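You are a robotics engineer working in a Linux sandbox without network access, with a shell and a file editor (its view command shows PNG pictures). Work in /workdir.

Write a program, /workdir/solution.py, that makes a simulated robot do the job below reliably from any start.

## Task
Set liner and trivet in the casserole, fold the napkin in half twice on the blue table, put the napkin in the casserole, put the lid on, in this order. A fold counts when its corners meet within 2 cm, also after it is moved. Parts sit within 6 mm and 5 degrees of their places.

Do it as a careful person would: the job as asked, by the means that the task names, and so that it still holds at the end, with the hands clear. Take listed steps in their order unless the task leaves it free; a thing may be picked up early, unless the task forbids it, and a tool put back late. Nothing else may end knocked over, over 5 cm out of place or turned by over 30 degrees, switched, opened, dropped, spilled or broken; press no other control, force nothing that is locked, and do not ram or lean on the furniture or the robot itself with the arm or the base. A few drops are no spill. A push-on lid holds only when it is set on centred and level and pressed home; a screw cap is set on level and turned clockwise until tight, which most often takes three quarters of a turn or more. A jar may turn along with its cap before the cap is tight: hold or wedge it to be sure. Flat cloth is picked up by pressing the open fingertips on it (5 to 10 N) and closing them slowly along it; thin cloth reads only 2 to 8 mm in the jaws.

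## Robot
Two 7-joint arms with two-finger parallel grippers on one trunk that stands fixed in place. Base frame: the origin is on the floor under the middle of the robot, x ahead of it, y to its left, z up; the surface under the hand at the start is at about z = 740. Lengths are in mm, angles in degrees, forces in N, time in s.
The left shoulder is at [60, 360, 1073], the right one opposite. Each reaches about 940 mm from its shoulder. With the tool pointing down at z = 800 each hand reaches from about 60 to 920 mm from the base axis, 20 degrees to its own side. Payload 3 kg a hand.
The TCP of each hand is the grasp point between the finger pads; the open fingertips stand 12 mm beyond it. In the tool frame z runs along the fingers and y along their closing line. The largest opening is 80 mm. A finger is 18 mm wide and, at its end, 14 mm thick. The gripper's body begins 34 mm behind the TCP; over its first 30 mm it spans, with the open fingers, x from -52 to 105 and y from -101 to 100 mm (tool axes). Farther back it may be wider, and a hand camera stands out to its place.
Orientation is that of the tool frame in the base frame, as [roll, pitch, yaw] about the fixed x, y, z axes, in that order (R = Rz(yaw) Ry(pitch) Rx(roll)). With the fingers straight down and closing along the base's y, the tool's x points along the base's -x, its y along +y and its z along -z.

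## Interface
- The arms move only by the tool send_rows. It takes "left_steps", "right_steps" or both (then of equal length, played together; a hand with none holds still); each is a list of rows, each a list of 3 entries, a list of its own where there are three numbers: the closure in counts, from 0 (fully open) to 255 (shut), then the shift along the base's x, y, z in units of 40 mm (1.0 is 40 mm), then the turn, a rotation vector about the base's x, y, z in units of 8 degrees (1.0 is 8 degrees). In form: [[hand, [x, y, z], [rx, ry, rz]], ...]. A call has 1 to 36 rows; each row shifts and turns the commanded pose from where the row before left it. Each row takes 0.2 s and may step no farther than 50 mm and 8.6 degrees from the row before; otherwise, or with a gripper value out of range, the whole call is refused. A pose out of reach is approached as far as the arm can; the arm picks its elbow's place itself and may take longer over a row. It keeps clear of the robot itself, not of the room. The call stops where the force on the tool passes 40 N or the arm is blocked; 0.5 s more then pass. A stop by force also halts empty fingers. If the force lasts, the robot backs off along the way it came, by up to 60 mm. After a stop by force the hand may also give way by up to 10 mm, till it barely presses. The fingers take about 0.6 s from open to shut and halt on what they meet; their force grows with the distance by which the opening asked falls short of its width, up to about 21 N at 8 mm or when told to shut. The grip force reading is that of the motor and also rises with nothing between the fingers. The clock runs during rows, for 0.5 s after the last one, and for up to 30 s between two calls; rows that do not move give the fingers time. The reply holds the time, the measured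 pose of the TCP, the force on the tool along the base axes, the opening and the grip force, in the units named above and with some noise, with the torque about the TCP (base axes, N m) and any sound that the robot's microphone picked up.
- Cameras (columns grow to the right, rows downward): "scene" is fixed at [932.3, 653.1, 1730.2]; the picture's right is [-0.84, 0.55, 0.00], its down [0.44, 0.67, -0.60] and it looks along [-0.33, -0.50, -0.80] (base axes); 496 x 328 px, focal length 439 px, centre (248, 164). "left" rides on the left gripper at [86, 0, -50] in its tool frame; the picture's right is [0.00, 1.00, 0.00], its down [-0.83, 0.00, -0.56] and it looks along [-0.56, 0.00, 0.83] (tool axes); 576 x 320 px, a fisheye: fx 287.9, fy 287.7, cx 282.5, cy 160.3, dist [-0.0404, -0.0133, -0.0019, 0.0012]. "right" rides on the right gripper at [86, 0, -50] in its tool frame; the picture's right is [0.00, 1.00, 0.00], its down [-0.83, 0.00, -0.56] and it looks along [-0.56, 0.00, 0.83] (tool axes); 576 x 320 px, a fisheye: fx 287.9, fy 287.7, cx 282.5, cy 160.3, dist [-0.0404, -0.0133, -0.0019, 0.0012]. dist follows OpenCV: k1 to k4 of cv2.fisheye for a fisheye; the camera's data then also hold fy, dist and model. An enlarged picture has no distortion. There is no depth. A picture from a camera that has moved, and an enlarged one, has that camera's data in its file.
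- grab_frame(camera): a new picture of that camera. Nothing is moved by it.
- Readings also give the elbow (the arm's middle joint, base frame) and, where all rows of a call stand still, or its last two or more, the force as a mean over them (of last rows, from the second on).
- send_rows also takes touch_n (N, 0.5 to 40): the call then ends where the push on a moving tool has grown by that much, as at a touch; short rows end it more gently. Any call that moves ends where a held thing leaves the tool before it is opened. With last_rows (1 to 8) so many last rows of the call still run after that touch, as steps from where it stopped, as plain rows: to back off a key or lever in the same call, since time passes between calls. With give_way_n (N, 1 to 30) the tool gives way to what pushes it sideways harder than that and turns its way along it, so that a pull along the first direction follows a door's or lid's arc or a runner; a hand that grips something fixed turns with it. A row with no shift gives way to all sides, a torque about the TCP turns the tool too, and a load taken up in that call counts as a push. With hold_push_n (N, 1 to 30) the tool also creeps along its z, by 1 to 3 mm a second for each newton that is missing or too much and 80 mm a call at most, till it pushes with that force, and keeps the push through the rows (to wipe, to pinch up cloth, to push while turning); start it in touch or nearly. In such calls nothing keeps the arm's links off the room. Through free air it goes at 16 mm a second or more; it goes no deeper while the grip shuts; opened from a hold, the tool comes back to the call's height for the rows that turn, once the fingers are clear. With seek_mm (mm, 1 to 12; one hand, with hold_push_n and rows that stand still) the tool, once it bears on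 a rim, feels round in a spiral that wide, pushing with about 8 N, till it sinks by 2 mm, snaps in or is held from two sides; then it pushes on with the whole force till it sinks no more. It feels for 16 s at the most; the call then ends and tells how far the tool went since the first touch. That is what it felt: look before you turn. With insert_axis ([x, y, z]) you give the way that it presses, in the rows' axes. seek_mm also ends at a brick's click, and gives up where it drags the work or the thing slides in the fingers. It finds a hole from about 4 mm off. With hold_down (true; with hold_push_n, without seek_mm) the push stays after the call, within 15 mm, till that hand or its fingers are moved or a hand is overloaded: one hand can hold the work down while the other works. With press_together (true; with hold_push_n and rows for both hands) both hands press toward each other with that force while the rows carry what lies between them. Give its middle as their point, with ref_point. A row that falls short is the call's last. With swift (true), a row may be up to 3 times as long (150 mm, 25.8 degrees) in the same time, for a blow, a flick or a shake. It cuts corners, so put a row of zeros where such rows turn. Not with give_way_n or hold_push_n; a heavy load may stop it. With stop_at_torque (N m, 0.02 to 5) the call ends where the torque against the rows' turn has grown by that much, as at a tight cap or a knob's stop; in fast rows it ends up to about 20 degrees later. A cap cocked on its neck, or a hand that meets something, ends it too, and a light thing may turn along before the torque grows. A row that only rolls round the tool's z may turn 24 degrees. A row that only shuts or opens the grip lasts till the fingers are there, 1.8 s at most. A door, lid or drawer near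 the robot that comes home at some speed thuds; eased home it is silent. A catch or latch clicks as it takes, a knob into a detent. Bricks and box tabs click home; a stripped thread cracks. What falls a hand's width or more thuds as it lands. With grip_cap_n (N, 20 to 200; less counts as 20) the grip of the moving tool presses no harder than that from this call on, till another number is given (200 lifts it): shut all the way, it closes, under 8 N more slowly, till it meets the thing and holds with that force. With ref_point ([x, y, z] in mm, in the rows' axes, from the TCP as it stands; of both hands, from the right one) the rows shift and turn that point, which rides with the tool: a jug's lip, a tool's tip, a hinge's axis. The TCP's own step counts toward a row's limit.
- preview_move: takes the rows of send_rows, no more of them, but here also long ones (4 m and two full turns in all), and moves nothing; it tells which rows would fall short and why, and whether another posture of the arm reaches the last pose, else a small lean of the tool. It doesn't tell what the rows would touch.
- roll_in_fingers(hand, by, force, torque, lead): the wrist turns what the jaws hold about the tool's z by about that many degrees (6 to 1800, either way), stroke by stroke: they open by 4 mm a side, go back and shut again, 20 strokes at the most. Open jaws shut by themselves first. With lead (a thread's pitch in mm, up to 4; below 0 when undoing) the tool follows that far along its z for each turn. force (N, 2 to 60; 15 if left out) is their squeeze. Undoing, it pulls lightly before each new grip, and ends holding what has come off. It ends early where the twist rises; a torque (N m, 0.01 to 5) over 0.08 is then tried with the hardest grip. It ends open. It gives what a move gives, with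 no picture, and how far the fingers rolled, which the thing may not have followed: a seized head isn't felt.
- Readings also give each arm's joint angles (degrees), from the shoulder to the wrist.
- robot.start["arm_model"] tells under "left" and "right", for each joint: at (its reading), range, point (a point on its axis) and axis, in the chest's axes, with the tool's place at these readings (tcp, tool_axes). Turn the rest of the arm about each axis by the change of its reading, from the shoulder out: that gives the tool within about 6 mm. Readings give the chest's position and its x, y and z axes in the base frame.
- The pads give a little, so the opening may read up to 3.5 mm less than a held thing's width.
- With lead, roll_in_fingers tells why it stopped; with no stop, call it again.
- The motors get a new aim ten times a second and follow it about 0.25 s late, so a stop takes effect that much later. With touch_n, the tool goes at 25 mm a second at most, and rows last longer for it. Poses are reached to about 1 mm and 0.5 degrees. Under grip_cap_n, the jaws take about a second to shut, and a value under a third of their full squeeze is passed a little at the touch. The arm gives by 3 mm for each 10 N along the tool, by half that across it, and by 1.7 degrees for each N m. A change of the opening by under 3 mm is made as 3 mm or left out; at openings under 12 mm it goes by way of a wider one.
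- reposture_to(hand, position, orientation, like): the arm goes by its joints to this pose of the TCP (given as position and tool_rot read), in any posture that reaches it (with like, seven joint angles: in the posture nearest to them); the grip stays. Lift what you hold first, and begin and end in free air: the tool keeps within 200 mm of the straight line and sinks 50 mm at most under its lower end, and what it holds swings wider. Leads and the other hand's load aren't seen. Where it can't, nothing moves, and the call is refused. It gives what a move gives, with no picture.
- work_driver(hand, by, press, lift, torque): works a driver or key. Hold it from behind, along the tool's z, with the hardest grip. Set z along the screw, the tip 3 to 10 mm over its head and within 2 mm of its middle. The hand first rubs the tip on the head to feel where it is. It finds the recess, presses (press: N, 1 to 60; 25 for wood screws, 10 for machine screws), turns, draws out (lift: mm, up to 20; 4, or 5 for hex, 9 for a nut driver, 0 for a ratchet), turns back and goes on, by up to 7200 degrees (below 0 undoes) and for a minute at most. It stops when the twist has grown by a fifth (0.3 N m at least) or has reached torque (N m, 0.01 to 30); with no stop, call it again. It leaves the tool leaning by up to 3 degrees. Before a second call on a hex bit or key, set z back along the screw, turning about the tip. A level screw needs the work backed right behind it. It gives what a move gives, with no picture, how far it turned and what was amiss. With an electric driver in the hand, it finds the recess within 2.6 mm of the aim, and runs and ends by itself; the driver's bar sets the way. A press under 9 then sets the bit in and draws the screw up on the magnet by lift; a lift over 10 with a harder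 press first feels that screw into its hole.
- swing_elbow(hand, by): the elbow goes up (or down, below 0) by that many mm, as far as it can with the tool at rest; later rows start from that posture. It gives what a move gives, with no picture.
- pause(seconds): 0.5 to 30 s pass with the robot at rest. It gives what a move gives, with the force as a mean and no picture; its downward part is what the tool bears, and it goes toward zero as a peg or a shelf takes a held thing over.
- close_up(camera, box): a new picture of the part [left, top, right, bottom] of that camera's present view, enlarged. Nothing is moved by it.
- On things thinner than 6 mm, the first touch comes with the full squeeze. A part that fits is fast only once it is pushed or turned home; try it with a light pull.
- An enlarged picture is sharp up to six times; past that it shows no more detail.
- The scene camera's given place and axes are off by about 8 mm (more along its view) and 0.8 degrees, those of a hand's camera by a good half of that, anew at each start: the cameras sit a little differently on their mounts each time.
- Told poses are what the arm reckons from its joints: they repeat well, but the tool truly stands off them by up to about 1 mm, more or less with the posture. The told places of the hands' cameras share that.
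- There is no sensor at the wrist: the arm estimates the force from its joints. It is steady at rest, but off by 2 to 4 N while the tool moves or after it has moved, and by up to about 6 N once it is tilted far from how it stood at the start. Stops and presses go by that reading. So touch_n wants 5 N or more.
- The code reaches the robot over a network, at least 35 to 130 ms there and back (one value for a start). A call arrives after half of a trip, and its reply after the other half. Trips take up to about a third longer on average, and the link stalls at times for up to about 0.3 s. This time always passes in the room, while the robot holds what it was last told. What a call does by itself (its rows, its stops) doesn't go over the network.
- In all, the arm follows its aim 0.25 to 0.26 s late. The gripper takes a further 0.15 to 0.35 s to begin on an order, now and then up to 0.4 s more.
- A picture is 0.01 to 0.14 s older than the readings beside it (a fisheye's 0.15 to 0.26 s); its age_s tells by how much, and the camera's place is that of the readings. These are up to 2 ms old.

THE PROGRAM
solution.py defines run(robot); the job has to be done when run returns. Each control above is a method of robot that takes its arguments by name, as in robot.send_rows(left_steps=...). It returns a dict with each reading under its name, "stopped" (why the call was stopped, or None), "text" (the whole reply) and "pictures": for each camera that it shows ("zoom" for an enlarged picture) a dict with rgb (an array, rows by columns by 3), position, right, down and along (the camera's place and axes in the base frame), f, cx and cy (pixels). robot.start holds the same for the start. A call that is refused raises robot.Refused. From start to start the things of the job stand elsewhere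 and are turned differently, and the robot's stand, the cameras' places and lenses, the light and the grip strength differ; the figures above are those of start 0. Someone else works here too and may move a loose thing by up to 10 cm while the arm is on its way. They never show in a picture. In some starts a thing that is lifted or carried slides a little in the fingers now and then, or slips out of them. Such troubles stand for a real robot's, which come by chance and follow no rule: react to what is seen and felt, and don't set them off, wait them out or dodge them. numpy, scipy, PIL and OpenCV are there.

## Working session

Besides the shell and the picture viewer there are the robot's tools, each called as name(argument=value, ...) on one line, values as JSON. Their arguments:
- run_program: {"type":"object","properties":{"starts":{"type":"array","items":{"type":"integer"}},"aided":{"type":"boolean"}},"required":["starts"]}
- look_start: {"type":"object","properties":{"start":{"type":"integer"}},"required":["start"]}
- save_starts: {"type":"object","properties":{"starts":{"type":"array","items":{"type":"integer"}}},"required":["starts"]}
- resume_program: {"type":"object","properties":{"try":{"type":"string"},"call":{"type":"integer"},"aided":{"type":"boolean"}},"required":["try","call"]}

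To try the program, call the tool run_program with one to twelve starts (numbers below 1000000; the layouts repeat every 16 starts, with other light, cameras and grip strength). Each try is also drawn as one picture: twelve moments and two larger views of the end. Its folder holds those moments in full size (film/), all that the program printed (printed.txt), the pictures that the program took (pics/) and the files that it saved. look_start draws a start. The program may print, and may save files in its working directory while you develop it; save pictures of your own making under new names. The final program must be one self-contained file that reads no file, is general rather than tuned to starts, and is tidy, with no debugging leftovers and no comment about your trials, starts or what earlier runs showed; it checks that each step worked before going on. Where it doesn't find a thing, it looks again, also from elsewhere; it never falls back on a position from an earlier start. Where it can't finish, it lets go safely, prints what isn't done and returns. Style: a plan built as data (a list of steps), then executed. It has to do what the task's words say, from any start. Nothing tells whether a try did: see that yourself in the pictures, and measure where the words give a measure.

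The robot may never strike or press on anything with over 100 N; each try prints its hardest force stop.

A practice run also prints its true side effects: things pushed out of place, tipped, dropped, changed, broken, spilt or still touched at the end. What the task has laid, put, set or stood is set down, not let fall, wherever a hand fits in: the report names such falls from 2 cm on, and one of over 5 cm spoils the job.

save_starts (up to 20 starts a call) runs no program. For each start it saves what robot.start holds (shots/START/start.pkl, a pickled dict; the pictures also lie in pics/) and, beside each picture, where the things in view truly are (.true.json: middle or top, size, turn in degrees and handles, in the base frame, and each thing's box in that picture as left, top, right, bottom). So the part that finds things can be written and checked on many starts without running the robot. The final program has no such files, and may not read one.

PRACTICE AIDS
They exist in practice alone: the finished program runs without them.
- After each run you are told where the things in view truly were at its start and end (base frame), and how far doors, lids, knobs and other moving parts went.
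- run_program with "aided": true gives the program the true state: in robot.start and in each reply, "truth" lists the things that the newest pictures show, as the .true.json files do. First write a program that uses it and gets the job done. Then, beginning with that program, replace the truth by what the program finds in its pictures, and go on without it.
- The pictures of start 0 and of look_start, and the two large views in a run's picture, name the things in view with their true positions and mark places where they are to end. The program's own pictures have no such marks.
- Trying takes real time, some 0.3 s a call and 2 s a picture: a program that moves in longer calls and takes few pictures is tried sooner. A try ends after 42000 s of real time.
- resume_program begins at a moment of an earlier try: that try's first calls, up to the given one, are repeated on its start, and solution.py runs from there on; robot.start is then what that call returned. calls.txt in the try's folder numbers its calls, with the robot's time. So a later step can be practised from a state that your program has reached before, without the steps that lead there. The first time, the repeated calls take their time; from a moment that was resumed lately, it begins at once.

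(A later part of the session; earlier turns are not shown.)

```bash
cd /workdir/dev && python3 fs.py 039 037 035 | cut -c1-330
```

```text
100:
101: e-59,-55 l-1,-1 [98,112,16] w[3.9,3] d[30,22,33,23] r[3.9,2.9] 125x125 S11[[5,5],[-1,8],[-5,3]] | sc[2.9,3.6] r[2.9,3.4] 124x125 S6[[1,3],[-2,4],[-3,2]]
102: e-59,-57 l2,-1 [110,110,10] w[3.5,4.2] d[18,23,17,23] r[3.5,4] 127x128 S10[[5,3],[-2,8],[-4,0]] | sc[2.2,4.2] r[2.2,4.2] 125x126 S7[[1,2],[-3,6],[-1,2]]
103: e-50,-60 l9,10 [112,119,18] w[3.9,9.9] d[18,15,23,22] !! e-61,-59 l6,2 [104,118,12] w[2.7,9.9] d[20,20,20,19] !! e-62,-61 l3,1 [106,116,11] w[2.4,4.6] d[20,21,20,20] r[2.4,4.6] 127x127 S9[[3,4],[1,9],[-1,3]] | sc[2.5,4.8] r[2.4,4.8] 125x126 S8[[2,2],[-1,7],[1,1]]
104: e-61,-56 l-1,-1 [106,110,10] w[3.6,3.1] d[18,25,20,25] r[3.6,3.1] 127x128 S8[[6,2],[-1,6],[-2,0]] | sc[2.2,3.1] r[2.2,3.1] 125x126 S7[[2,4],[-1,6],[-1,2]]
106: e-56,-59 l12,12 !! e-54,-60 l12,13 [104,114,15] w[2.1,3] d[24,18,23,26] r[2.1,3] 117x124 S23[[1,0],[-6,11],[-13,18]] | sc[3.3,3] r[3,3] 121x124 S23[[-6,2],[-8,3],[-12,20]]
107: e-59,-66 l15,15 !! e-59,-66 l15,14 [108,125,7] w[2.2,2.9] d[21,16,20,18] r[2.2,2.5] 119x126 S27[[-2,4],[6,-1],[-10,19]] | sc[2.9,4] r[2.9,4] 121x126 S51[[3,1],[9,-4],[-17,40]]
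108: e-60,-59 l0,-1 [106,110,13] w[5.1,4.5] d[19,22,20,23] r[5.1,4.5] 126x128 S10[[6,3],[0,9],[-3,2]] | sc[2.6,3.5] r[2.6,3.5] 126x125 S6[[2,1],[-2,5],[0,2]]
109: e-61,-58 l0,-1 [109,111,10] w[3.5,3.5] d[17,23,16,23] r[3.5,3.5] 127x128 S12[[4,7],[-3,11],[-2,1]] | sc[2.4,3.8] r[2.1,3.8] 126x126 S5[[3,2],[-1,4],[0,1]]
110: e-61,-57 l0,-1 [108,111,11] w[4.3,3.9] d[18,22,18,22] r[4.3,3.8] 127x128 S9[[6,3],[-2,9],[-2,1]] | sc[2.6,3.8] r[2.6,3.8] 126x125 S6[[4,1],[2,3],[-1,1]]
113: e-58,-55 l0,0 [110,113,14] w[2.3,3.6] d[18,21,18,22] r[2.3,3.6] 127x128 S10[[5,2],[-3,8],[-4,-1]] | sc[2.6,3.3] r[2.6,3.3] 126x125 S7[[3,1],[-1,6],[-2,0]]
114: e-60,-67 l20,19 !! e-60,-67 l20,18 [102,124,15] w[2.5,3.1] d[21,23,27,26] r[2.5,3.1] 126x122 S43[[-6,3],[9,-5],[-14,31]] | sc[3.7,2.8] r[3.4,2.8] 124x122 S50[[-9,2],[9,-12],[-17,30]]
112: e-60,-54 l-1,-3 [110,112,12] w[2.2,2.9] d[21,20,21,19] r[2.2,2.9] 128x128 S11[[2,4],[-5,9],[-2,0]] | sc[2.5,3.6] 
   V0 r[2.5,3.6] 130x130 S9[[5,3],[1,7],[0,-1]] | sc[2.2,3.6] 
   V1 r[2.2,3.2] 131x130 S13[[5,8],[0,12],[0,-1]] | sc[2.5,4] 
   V2 r[2.5,4] 130x129 S7[[-1,7],[-2,7],[0,0]] | sc[2.2,4] 
   V0 r[2.2,4] 130x129 S11[[3,6],[0,10],[0,-1]] | sc[2.5,3.2] 
   V1 r[2.5,3.2] 130x129 S9[[1,8],[-1,10],[1,1]] | sc[2.2,4] 
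   V2 r[2.2,4] 129x128 S7[[0,4],[-2,6],[-2,1]] | sc[2.2,4] r[2.2,4] 126x124 S10[[-2,9],[-3,10],[-1,0]]
113: e-60,-57 l0,-1 [110,112,12] w[2.3,2.6] d[21,18,21,18] r[2.3,2.6] 127x128 S10[[4,4],[-3,10],[-2,1]] | sc[2.6,4] 
   V1 r[2.6,4] 129x128 S7[[5,0],[1,2],[-1,0]] | sc[2.3,3] 
   V2 r[2.3,3] 128x126 S25[[7,-1],[5,23],[-9,13]] | sc[2,3] 
   V0 r[2,3] 127x128 S26[[6,-1],[2,25],[-10,17]] | sc[2,3] 
   V1 r[2,2.3] 127x130 S34[[5,-1],[1,26],[-16,26]] r[3.3,2] !! 127x127 S32[[5,0],[2,26],[-14,25]] r[2,2] !! 121x128 S29[[5,1],[2,27],[-14,23]] | sc[2.3,3] 
   V1 r[2.3,3] 126x129 S32[[5,2],[2,31],[-15,27]] r[2.3,2.3] !! 126x127 S32[[5,2],[2,31],[-15,27]] | sc[2.3,2.6] 
   V0 r[2.3,2.6] 127x131 S40[[5,2],[2,31],[-21,33]] r[2.3,9.6] !! 127x131 S40[[5,2],[3,30],[-20,33]] r[2.3,8.9] !! 128x128 S41[[5,2],[2,30],[-21,34]] | sc[2.3,3.3] r[2.3,2.6] 124x126 S51[[4,0],[4,27],[-25,42]]
114: e-60,-54 l-1,-3 [110,112,8] w[4.7,2.2] d[19,17,18,21] !! e-66,-56 l-5,-5 [106,111,12] w[4.7,2.2] d[14,19,25,29] !! e-64,-50 l-1,-9 [98,110,-4] w[4,2.5] d[28,20,27,30] r[3.7,2.5] 133x121 S36[[31,-16],[6,5],[-1,-1]] | sc[2.5,2.5] 
   V2 r[2.5,2.5] 135x124 S37[[29,-17],[1,7],[0,-1]] | sc[2.8,2.5] 
   V0 r[2.8,2.5] 133x127 S40[[30,-18],[0,9],[0,1]] r[2.5,2.2] !! 135x126 S42[[33,-24],[2,2],[0,1]] r[2.2,2.2] !! 136x123 S41[[31,-18],[0,7],[-1,1]] | sc[2.5,2.5] 
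   V0 r[2.5,2.5] 130x129 S46[[32,-13],[-4,17],[-1,1]] | sc[4,3.1] 
   V1 r[4,2.5] 131x129 S46[[33,-15],[-1,16],[-1,0]] | sc[4.3,2.5] 
   V2 r[4.3,2.5] 132x128 S46[[32,-17],[-3,13],[0,0]] | sc[2.8,2.8] 
   V0 r[2.5,2.8] 132x128 S48[[34,-17],[-2,15],[0,1]] | sc[2.8,3.1] r[2.5,2.8] 133x123 S46[[36,-16],[1,13],[1,2]]
115: e-60,-57 l-2,-3 [110,109,10] w[2.7,3] d[19,21,20,20] r[2.7,2.7] 127x128 S11[[4,3],[-2,11],[-4,1]] | sc[2.7,3.4] 
   V0 r[2.7,3.4] 130x129 S14[[4,3],[-2,12],[-2,-1]] | sc[2.7,3.8] 
   V1 r[2.7,3.4] 128x130 S17[[2,4],[-4,16],[0,1]] | sc[2.3,3.8] 
   V2 r[2.3,3.8] 128x129 S17[[-2,5],[-8,15],[-1,2]] | sc[2.3,3.4] 
   V0 r[2.3,3.4] 129x129 S16[[0,6],[-6,14],[-1,2]] | sc[2.3,4.6] 
   V1 r[2.3,4.2] 129x129 S16[[-1,5],[-4,14],[0,0]] | sc[2.3,4.6] 
   V2 r[2.3,4.6] 128x129 S15[[-1,3],[-2,15],[-1,0]] | sc[2.3,4.6] r[2.3,4.6] 125x126 S17[[0,4],[-4,16],[-1,2]]
116: e-60,-54 l-1,-1 [108,107,13] w[2,3.1] d[20,23,21,24] r[2.3,2.7] 126x129 S12[[4,4],[-4,10],[-2,1]] | sc[2,3.5] 
   V1 r[2,3.1] 130x132 S15[[5,3],[-1,13],[-1,-1]] | sc[2.3,4.3] 
   V2 r[2.3,4.3] 129x130 S14[[-1,3],[-4,12],[-2,0]] | sc[2.3,4.3] 
   V0 r[2.3,4.3] 130x130 S11[[-1,3],[1,11],[-1,1]] | sc[2.3,4.3] 
   V1 r[2.3,4.3] 129x130 S12[[-1,3],[1,11],[-1,0]] | sc[2.3,3.1] 
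   V2 r[2.3,3.1] 130x130 S12[[-2,6],[1,11],[1,1]] | sc[2.3,3.1] 
   V0 r[2.3,3.1] 129x129 S13[[-2,3],[-1,12],[-1,2]] | sc[2.3,4.3] r[2.3,4.3] 125x126 S12[[-1,2],[2,12],[-1,3]]
119: e-61,-55 l-1,-3 [110,112,12] w[2.3,2.6] d[19,21,21,20] r[2.1,2.6] 128x128 S11[[7,5],[-1,11],[-2,0]] | sc[2.3,3.6] 
   V1 r[2.3,3.4] 129x130 S11[[8,3],[0,11],[0,0]] | sc[2.3,3.9] 
   V2 r[2.3,3.9] 131x128 S12[[11,5],[7,8],[1,-1]] | sc[4.4,4.4] 
   V0 r[4.4,4.4] 130x129 S9[[9,3],[3,8],[0,0]] | sc[2.3,4.7] 
   V1 r[2.3,4.7] 130x129 S9[[2,5],[-1,9],[-2,1]] | sc[2.3,4.7] 
   V2 r[2.3,4.7] 130x129 S7[[5,3],[2,7],[-1,2]] !! | sc[2.3,2.9] 
   V1 r[2.3,2.9] 131x128 S15[[5,8],[2,14],[0,-1]] | sc[4.2,4.7] r[3.9,4.7] 125x125 S11[[3,6],[0,12],[0,0]]
120: e-61,-57 l-2,-2 [106,108,12] w[2.2,2.7] d[20,21,23,22] r[2,2.7] 126x128 S12[[6,2],[-1,11],[-2,0]] | sc[2.2,2.7] 
   V1 r[2.2,2.7] 129x130 S13[[3,2],[-3,11],[-1,-1]] | sc[2.2,3.2] 
   V2 r[2.2,3.1] 130x130 S11[[0,4],[-1,11],[-1,0]] | sc[2.2,4.2] 
   V0 r[2.2,4.2] 129x130 S12[[2,3],[-1,12],[-2,2]] | sc[2.2,4.1] 
   V1 r[2.2,4.1] 129x129 S15[[0,3],[-2,15],[0,0]] | sc[2.2,3.1] 
   V2 r[2.2,3.1] 129x129 S13[[-1,1],[-1,12],[-1,0]] | sc[2.4,4.1] 
   V0 r[2.4,4.1] 129x129 S14[[1,3],[2,13],[0,0]] | sc[2.4,4.2] r[2.2,4.2] 125x126 S14[[0,3],[1,14],[0,2]]
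122: e-60,-56 l-2,-2 [111,111,9] w[2.5,2.5] d[19,21,21,20] r[2.2,2.5] 126x128 S11[[5,4],[-3,11],[-2,1]] | sc[2.2,3.4] 
   V2 r[2.2,3.4] 130x130 S11[[7,2],[1,9],[-1,-1]] | sc[2.2,2.8] 
   V0 r[2.2,2.8] 130x128 S11[[4,6],[0,10],[0,-1]] | sc[2.5,4] 
   V1 r[2.5,3.7] 129x128 S11[[2,8],[-1,10],[1,-1]] | sc[2.2,4] 
   V2 r[2.2,4] 129x128 S11[[1,7],[-4,9],[-1,-1]] | sc[2.2,4] 
   V0 r[2.2,4] 129x128 S14[[0,9],[-5,13],[0,-1]] | sc[2.5,4] 
   V1 r[2.5,4] 128x128 S16[[-3,7],[-8,13],[0,0]] | sc[2.2,4.3] r[2.2,4] 125x125 S14[[-1,6],[-6,11],[0,-2]]
124: e-60,-56 l-1,-3 [110,112,12] w[2.2,2.6] d[19,21,21,19] r[2.2,2.6] 128x129 S11[[5,5],[-2,11],[-2,1]] | sc[2.2,3.6] 
   V2 r[2.2,3.6] 129x129 S6[[3,3],[-1,5],[-1,0]] r[2.2,2.3] !! 130x127 S7[[4,2],[0,5],[-1,-1]] | sc[2.2,3.5] 
   V1 r[2.2,3.4] 129x126 S10[[3,1],[-1,7],[2,-3]] | sc[2.2,3.7] 
   V2 r[2.2,3.7] 128x127 S7[[1,2],[-3,5],[0,-1]] | sc[2.2,3.7] 
   V0 r[2.2,3.7] 129x128 S7[[3,1],[1,5],[3,-2]] | sc[2.2,3.6] 
   V1 r[2.2,3.5] 129x127 S8[[3,2],[-1,7],[2,-1]] | sc[2.2,4.1] 
   V2 r[2.2,4.1] 128x127 S5[[3,1],[0,4],[0,0]] r[1.9,2.4] !! 127x124 S9[[1,2],[-1,5],[3,-3]] | sc[2.2,4.3] r[2.2,4.2] 125x123 S7[[4,1],[2,5],[1,-2]]
125: e-59,-58 l1,0 [108,112,12] w[2.2,2.6] d[21,19,21,20] r[2.2,2.6] 127x128 S15[[3,3],[-6,13],[-5,2]] r[2.2,2.2] !! 128x130 S13[[7,2],[0,12],[-2,4]] | sc[2,3.2] 
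   V1 r[2,3.2] 128x131 S20[[2,2],[-8,18],[-2,1]] | sc[3.4,3.2] 
   V2 r[3.4,3.2] 127x131 S21[[-1,2],[-10,18],[-2,4]] | sc[2,4.2] 
   V0 r[2,4.2] 129x130 S14[[0,2],[-5,13],[-1,2]] | sc[2.2,4.6] 
   V1 r[2.2,4.4] 129x129 S13[[-1,3],[-2,13],[-1,2]] | sc[2.2,4.2] 
   V2 r[2.2,4.2] 129x129 S12[[-3,3],[-3,12],[-1,2]] | sc[2,3.2] 
   V0 r[2,3] 129x129 S15[[-1,3],[-2,15],[0,2]] | sc[2,4.2] r[2,4.2] 126x127 S16[[-1,2],[-1,17],[-1,2]]
126:
127: e-60,-55 l-1,-2 [109,111,11] w[2.3,2.6] d[20,20,21,19] r[2.3,2.6] 127x127 S15[[4,8],[-4,14],[-2,-1]] | sc[2.6,3.9] 
   V0 r[2.6,3.9] 130x130 S16[[2,8],[-4,13],[1,-2]] | sc[2.3,4.4] 
   V1 r[2.3,4.2] 130x130 S17[[-3,8],[-8,15],[-1,0]] | sc[2.1,4.4] 
   V2 r[2.1,4.4] 129x130 S13[[-2,4],[-7,11],[-1,0]] | sc[2.3,3.4] 
   V0 r[2.3,3.4] 129x130 S13[[-1,4],[-5,11],[-1,1]] | sc[2.3,4.7] 
   V1 r[2.3,4.4] 129x130 S13[[1,3],[-5,12],[0,0]] | sc[2.1,3.1] 
   V2 r[2.1,3.1] 129x130 S9[[0,3],[-1,8],[-1,1]] | sc[2.3,4.9] r[2.3,4.9] 125x126 S9[[2,0],[0,8],[-1,2]]
100: e-63,-57 l4,2 [111,112,8] w[2.5,2.5] d[19,17,19,20] r[2.5,2.5] 125x128 S22[[1,7],[-9,20],[0,4]] | sc[2.8,3.2] r[2.8,3.2] 120x129 S19[[4,0],[-8,15],[-6,13]]
101: e-62,-56 l-1,-3 [109,110,9] w[2.5,3.9] d[20,22,21,21] r[2.5,3.8] 126x127 S8[[3,1],[-2,7],[-1,0]] | sc[2.5,3.6] r[2.4,3.4] 124x124 S5[[1,1],[-1,5],[0,0]]
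102: e-61,-58 l1,-2 [109,110,12] w[2,2.8] d[21,19,21,19] r[2,2.8] 127x129 S11[[4,5],[-1,10],[-1,0]] | sc[2,3.5] r[2,3.5] 126x126 S9[[4,2],[0,5],[-1,-3]]
103: e-60,-55 l-1,-3 [108,110,14] w[2,2.7] d[20,20,22,18] r[2,2.7] 123x126 S13[[2,6],[-4,12],[-1,1]] | sc[3.4,3.6] r[3.4,3.6] 119x120 S38[[-5,31],[-9,37],[1,1]]
104: e-60,-56 l-1,0 [110,110,10] w[4.2,2.8] d[20,18,21,19] r[4.2,2.5] 128x128 S12[[0,6],[-6,10],[-2,0]] | sc[2.5,3.9] r[2.2,3.9] 126x124 S16[[4,2],[0,3],[5,9]]
105: e-59,-56 l0,-1 [110,110,10] w[4.5,3.8] d[20,21,21,21] r[4.5,3.8] 128x127 S8[[1,3],[-4,6],[-2,0]] | sc[2.5,4] r[2.5,4] 126x124 S5[[2,2],[-1,2],[-1,0]]
106: e-59,-56 l0,-1 [107,110,14] w[4.5,2.7] d[20,21,20,21] r[4.5,2.7] 127x129 S13[[4,8],[-3,12],[-3,0]] | sc[2.4,4.2] !! !! !! !! !! !! !!
107: e-60,-57 l0,-2 [108,110,11] w[2.5,2.9] d[21,21,21,20] r[2.5,2.9] 127x129 S12[[4,3],[-3,11],[-2,0]] | sc[2.5,3.2] r[2.5,2.9] 127x126 S11[[6,4],[0,9],[0,1]]
108: e-61,-58 l1,-1 [118,114,14] w[2.6,1.9] d[8,12,21,20] !! e-67,-53 l-7,-10 [113,114,12] w[5.1,1.9] d[6,20,18,29] !! e-69,-46 l-7,-15 [101,118,10] w[2.6,9.6] d[21,19,25,17] !! e-68,-48 l-7,-14 [98,118,12] w[2.6,2.9] d[23,18,30,18] !! e-66,-50 l-2,-12 [110,120,11] w[2.6,1.9] d[14,12,13,13] !! e-68,-53 l-7,-9 [99,105,12] w[2.6,2
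109: e-61,-56 l0,-2 [110,112,8] w[2.1,2.4] d[19,21,20,21] !! e-65,-58 l-1,-2 [109,108,10] w[2.1,2.8] d[19,20,21,23] r[2.1,2.8] 127x129 S13[[8,1],[1,12],[-2,1]] !! | sc[2.1,2.8] r[2.1,2.4] 126x126 S13[[1,2],[-1,12],[0,0]]
110: e-60,-56 l-2,-2 [110,110,8] w[2.6,2.9] d[19,21,20,21] r[2.6,2.7] 128x128 S37[[2,4],[-4,36],[-2,0]] !! !! !! !! !! !! !!
111: e-60,-54 l-1,-1 [108,110,11] w[4,2.5] d[20,20,21,21] r[4,2.5] 127x128 S10[[5,3],[-2,10],[-2,2]] | sc[2.2,3.6] r[2.2,3.6] 124x125 S11[[3,3],[-4,11],[0,1]]
```

```bash
cd /workdir/runs && for s in 100 101 102 103 104 106 107 108 109 110 113 114; do echo "-- $s"; sed -n '/== fold the napkin in half$/,/== fold the napkin in half again/p' 039_start$s/log.txt | grep -E 'extent|cloth|!!' | sed 's/  */ /g' | cut -c1-190; done
```

```text
-- 100
 210 #144 cloth [522. 88.] line 93.7 256x253 box [-130. 129. -128. 130.] own [[129,130],[-130,126],[-129,-126],[129,-128]] S 363 top 7.0
 225 #152 cloth [520. 141.] line 93.7 256x254 box [-131. 129. -129. 130.] own [[129,130],[-131,127],[-130,-125],[128,-129]] S 364 top 4.0
 242 #160 extent [120 131 47] w [37.8 38.5]
 257 #166 extent [ 94 120 46] w [1.8 2. ] drawn [29 10 16 28]
 267 #171 !! trouble
 278 #177 cloth [517. 141.] line 88.5 256x253 box [-130. 129. -128. 129.] own [[129,129],[-130,127],[-129,-125],[128,-128]] S 363 top 6.0
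 296 #185 extent [120 132 46] w [42. 42.]
 308 #190 extent [ 96 121 45] w [1.8 2. ] drawn [25 8 13 28]
 318 #195 !! trouble
 330 #201 cloth [509. 141.] line 85.0 256x252 box [-130. 129. -128. 128.] own [[129,128],[-130,127],[-130,-126],[129,-128]] S 363 top 5.0
 348 #209 extent [120 132 48] w [34.8 35.5]
 361 #215 extent [101 123 44] w [2. 1.5] drawn [28 6 14 22]
 392 #226 cloth [512. 140.] line 138.2 111x262 box [ -59. 57. -137. 138.] own [[-59,-137],[-34,110],[-54,138],[-73,-117]] S 275 top 16.0
 392 #226 !! trouble
 394 #229 cloth [511. 139.] line 138.2 111x262 box [ -59. 57. -138. 137.] own [[-59,-138],[-34,109],[-54,137],[-73,-118]] S 275 top 16.0
 397 #232 cloth [512. 140.] line 48.2 262x111 box [-138. 137. -59. 57.] own [[137,-59],[-110,-34],[-138,-54],[117,-72]] S 275 top 16.0
 397 #232 !! trouble
 399 #235 cloth [512. 140.] line 138.4 111x263 box [ -59. 57. -137. 138.] own [[-59,-137],[-34,110],[-54,138],[-73,-117]] S 275 top 16.0
 402 #238 cloth [512. 140.] line 48.2 262x111 box [-138. 138. -59. 57.] own [[138,-59],[-110,-34],[-138,-54],[118,-72]] S 275 top 16.0
 402 #238 !! trouble
 404 #241 cloth [511. 139.] line 138.2 111x263 box [ -59. 57. -138. 137.] own [[-59,-138],[-34,109],[-54,137],[-73,-118]] S 275 top 16.0
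 407 #244 cloth [512. 139.] line 48.3 262x111 box [-138. 137. -59. 57.] own [[137,-59],[-110,-34],[-138,-53],[117,-72]] S 275 top 16.0
 407 #244 !! trouble
-- 101
 256 #168 cloth [521. 87.] line 93.7 256x252 box [-130. 129. -130. 129.] own [[129,129],[-130,124],[-129,-127],[129,-130]] S 363 top 7.0
 274 #176 extent [120 131 44] w [38.4 38.5]
 286 #181 extent [108 108 41] w [1.8 1.9] drawn [24 21 16 13]
 316 #192 cloth [512. 90.] line 135.0 124x256 box [ -64. 61. -130. 129.] own [[-59,-129],[-55,130],[-64,129],[-64,-130]] S 260 top 13.0
-- 102
 196 #133 cloth [521. 137.] line 93.9 256x254 box [-129. 130. -130. 129.] own [[130,129],[-129,125],[-129,-126],[130,-130]] S 363 top 7.0
 210 #141 cloth [521. 165.] line 93.7 257x253 box [-129. 130. -130. 129.] own [[129,129],[-129,125],[-128,-126],[130,-130]] S 364 top 4.0
 228 #149 extent [120 131 44] w [38.2 38.2]
 238 #154 extent [108 108 41] w [1.8 1.8] drawn [23 22 17 12]
 267 #165 cloth [523. 160.] line 135.5 125x258 box [ -64. 62. -129. 129.] own [[-60,-130],[-57,130],[-64,129],[-64,-129]] S 260 top 13.0
-- 103
 196 #133 cloth [622. 237.] line 93.8 256x252 box [-129. 130. -129. 129.] own [[130,129],[-129,125],[-129,-126],[130,-129]] S 363 top 7.0
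 211 #141 cloth [621. 264.] line 93.6 257x253 box [-129. 131. -130. 130.] own [[130,130],[-129,126],[-128,-126],[131,-130]] S 364 top 4.0
 229 #149 extent [120 132 45] w [38.4 38.6]
 240 #155 extent [ 94 120 45] w [2. 1.8] drawn [29 11 16 30]
 250 #160 !! trouble
 263 #166 cloth [618. 265.] line 88.4 255x252 box [-130. 130. -129. 128.] own [[129,128],[-130,127],[-128,-126],[130,-129]] S 364 top 6.0
 281 #174 extent [120 132 46] w [41.9 41.7]
 295 #180 extent [ 94 120 44] w [1.8 1.8] drawn [27 10 15 30]
 310 #185 !! trouble
 322 #191 cloth [610. 266.] line 85.3 255x252 box [-129. 131. -128. 128.] own [[130,128],[-129,128],[-127,-126],[131,-128]] S 364 top 5.0
 341 #199 extent [121 132 46] w [34.6 35. ]
 351 #205 extent [ 96 110 30] w [1.8 1.7] drawn [24 24 13 28]
 380 #216 cloth [578. 227.] line 131.0 123x251 box [ -62. 65. -128. 131.] own [[-50,-137],[-60,122],[-62,131],[-62,-128]] S 269 top 19.0
-- 104
 196 #127 cloth [483. 34.] line 92.4 255x253 box [-130. 128. -129. 129.] own [[128,129],[-130,126],[-130,-126],[128,-129]] S 363 top 7.0
 211 #135 cloth [482. 86.] line 92.4 257x253 box [-130. 130. -130. 130.] own [[129,130],[-130,125],[-129,-127],[130,-130]] S 364 top 4.0
 227 #143 extent [119 130 46] w [38.4 37.8]
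 237 #148 extent [108 108 44] w [1.7 1.7] drawn [24 23 17 11]
 267 #159 cloth [503. 84.] line 135.5 125x258 box [ -64. 62. -129. 129.] own [[-61,-128],[-56,130],[-64,129],[-64,-129]] S 260 top 13.0
-- 106
 209 #134 cloth [561. 80.] line 90.6 255x252 box [-129. 130. -129. 129.] own [[130,129],[-129,126],[-129,-126],[129,-129]] S 363 top 7.0
 225 #142 cloth [560. 108.] line 90.6 256x252 box [-129. 130. -130. 129.] own [[130,129],[-129,126],[-128,-125],[130,-130]] S 364 top 4.0
 243 #150 extent [118 130 46] w [38.4 38.1]
 258 #155 extent [ 94 120 44] w [1.8 1.8] drawn [27 6 14 28]
 268 #160 !! trouble
 280 #166 cloth [554. 109.] line 87.0 255x251 box [-128. 130. -129. 128.] own [[130,128],[-128,126],[-128,-125],[130,-129]] S 363 top 5.0
 298 #174 extent [118 132 46] w [42. 42.]
 307 #179 extent [ 96 120 44] w [1.8 1.8] drawn [27 8 14 28]
 318 #184 !! trouble
 330 #190 cloth [546. 110.] line 84.0 254x251 box [-128. 131. -130. 128.] own [[131,128],[-128,127],[-128,-126],[130,-130]] S 363 top 5.0
 348 #198 extent [118 132 46] w [35.4 34.8]
 358 #203 extent [ 98 120 38] w [1.8 1.5] drawn [26 9 15 27]
 388 #214 cloth [549. 105.] line 133.3 113x255 box [ -55. 61. -137. 134.] own [[-55,-137],[-60,122],[-55,134],[-65,-125]] S 271 top 19.0
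-- 107
 178 #123 cloth [489. 112.] line 95.7 256x252 box [-130. 129. -129. 130.] own [[129,130],[-130,126],[-129,-126],[129,-129]] S 363 top 7.0
 192 #131 cloth [487. 145.] line 95.6 257x254 box [-131. 130. -129. 130.] own [[129,130],[-131,127],[-129,-125],[130,-129]] S 365 top 4.0
 211 #139 extent [119 132 45] w [38.2 38.5]
 224 #145 extent [ 95 120 43] w [1.8 1.8] drawn [30 9 14 29]
 234 #150 !! trouble
 246 #156 cloth [483. 145.] line 92.3 256x252 box [-130. 130. -128. 129.] own [[129,129],[-130,126],[-128,-126],[130,-128]] S 364 top 6.0
 265 #164 extent [120 132 45] w [42.1 41.8]
 274 #169 extent [ 96 120 44] w [1.8 1.8] drawn [27 8 12 29]
 284 #174 !! trouble
 297 #180 cloth [476. 145.] line 89.2 256x251 box [-130. 129. -128. 128.] own [[129,128],[-130,126],[-128,-126],[129,-128]] S 363 top 6.0
 315 #188 extent [119 132 45] w [34.6 34.6]
 324 #193 extent [103 121 34] w [1.8 1.4] drawn [26 8 12 19]
 354 #204 cloth [508. 146.] line 136.5 112x260 box [ -59. 57. -136. 138.] own [[-59,-136],[-66,123],[-56,138],[-69,-121]] S 274 top 19.0
-- 108
 186 #126 cloth [495. 243.] line 90.5 255x253 box [-130. 129. -129. 129.] own [[128,129],[-130,125],[-129,-127],[129,-129]] S 363 top 7.0
 200 #134 cloth [495. 277.] line 90.5 256x253 box [-130. 129. -130. 129.] own [[129,129],[-130,125],[-129,-127],[129,-130]] S 364 top 4.0
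 219 #142 extent [118 130 46] w [37.8 38.4]
 228 #147 extent [108 108 44] w [1.9 1.9] drawn [23 20 17 12]
 259 #158 cloth [497. 264.] line 135.8 124x257 box [ -65. 61. -130. 128.] own [[-61,-130],[-59,130],[-65,128],[-65,-130]] S 260 top 12.0
-- 109
 223 #141 cloth [483. 178.] line 95.7 256x253 box [-131. 128. -129. 129.] own [[128,129],[-131,125],[-130,-126],[128,-129]] S 363 top 7.0
 239 #149 cloth [480. 213.] line 95.7 257x254 box [-130. 130. -129. 129.] own [[129,129],[-130,126],[-129,-126],[130,-129]] S 364 top 4.0
 258 #157 extent [120 130 45] w [38.1 38.1]
 270 #163 extent [106 106 43] w [1.8 1.8] drawn [24 25 18 13]
 301 #174 cloth [502. 215.] line 135.1 125x258 box [ -65. 62. -129. 129.] own [[-61,-129],[-58,130],[-65,129],[-65,-129]] S 260 top 13.0
-- 110
 200 #131 cloth [547. 233.] line 94.3 255x254 box [-130. 129. -129. 129.] own [[129,129],[-130,126],[-129,-126],[129,-129]] S 364 top 7.0
 215 #139 cloth [543. 291.] line 94.2 257x253 box [-131. 129. -130. 129.] own [[129,129],[-131,126],[-129,-126],[129,-130]] S 365 top 4.0
 233 #147 extent [120 129 45] w [37.6 37.7]
 242 #153 extent [108 106 42] w [1.8 2. ] drawn [25 23 18 12]
 272 #164 cloth [533. 264.] line 135.5 125x257 box [ -64. 62. -129. 129.] own [[-60,-129],[-56,130],[-64,129],[-64,-129]] S 259 top 13.0
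-- 113
 192 #127 cloth [522. 88.] line 93.8 255x252 box [-130. 129. -129. 129.] own [[129,129],[-130,125],[-129,-126],[129,-129]] S 363 top 7.0
 207 #135 cloth [520. 114.] line 93.6 255x252 box [-130. 131. -130. 130.] own [[130,130],[-130,125],[-127,-126],[131,-130]] S 364 top 4.0
 224 #143 extent [122 130 44] w [38.3 38.3]
 235 #149 extent [108 108 40] w [1.7 1.7] drawn [26 24 17 14]
 264 #160 cloth [524. 110.] line 135.3 125x257 box [ -63. 62. -129. 129.] own [[-57,-129],[-55,130],[-63,129],[-63,-129]] S 259 top 13.0
-- 114
 212 #138 cloth [522. 138.] line 93.6 256x253 box [-130. 129. -128. 131.] own [[129,131],[-130,126],[-129,-126],[129,-128]] S 363 top 7.0
 226 #146 cloth [520. 168.] line 93.6 257x253 box [-131. 130. -128. 130.] own [[129,130],[-131,127],[-129,-125],[130,-128]] S 364 top 4.0
 245 #154 extent [118 130 46] w [38.4 37.8]
 261 #160 extent [ 94 119 42] w [1.9 1.9] drawn [29 11 14 27]
 271 #165 !! trouble
 284 #171 cloth [516. 169.] line 90.7 255x253 box [-130. 129. -127. 130.] own [[129,130],[-130,128],[-130,-125],[129,-127]] S 364 top 5.0
 302 #179 extent [119 131 46] w [41.9 41.9]
 316 #184 extent [ 94 119 43] w [1.9 1.9] drawn [26 10 12 28]
 326 #189 !! trouble
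 339 #195 cloth [512. 171.] line 88.2 256x253 box [-130. 129. -127. 129.] own [[128,129],[-130,127],[-129,-126],[129,-127]] S 363 top 6.0
 357 #203 extent [120 132 46] w [34.7 35.6]
 367 #208 extent [104 120 34] w [1.9 1.6] drawn [25 11 13 17]
 397 #219 cloth [520. 172.] line 138.6 125x249 box [ -67. 69. -131. 128.] own [[-59,-131],[-67,128],[-43,147],[-70,-110]] S 278 top 13.0
```

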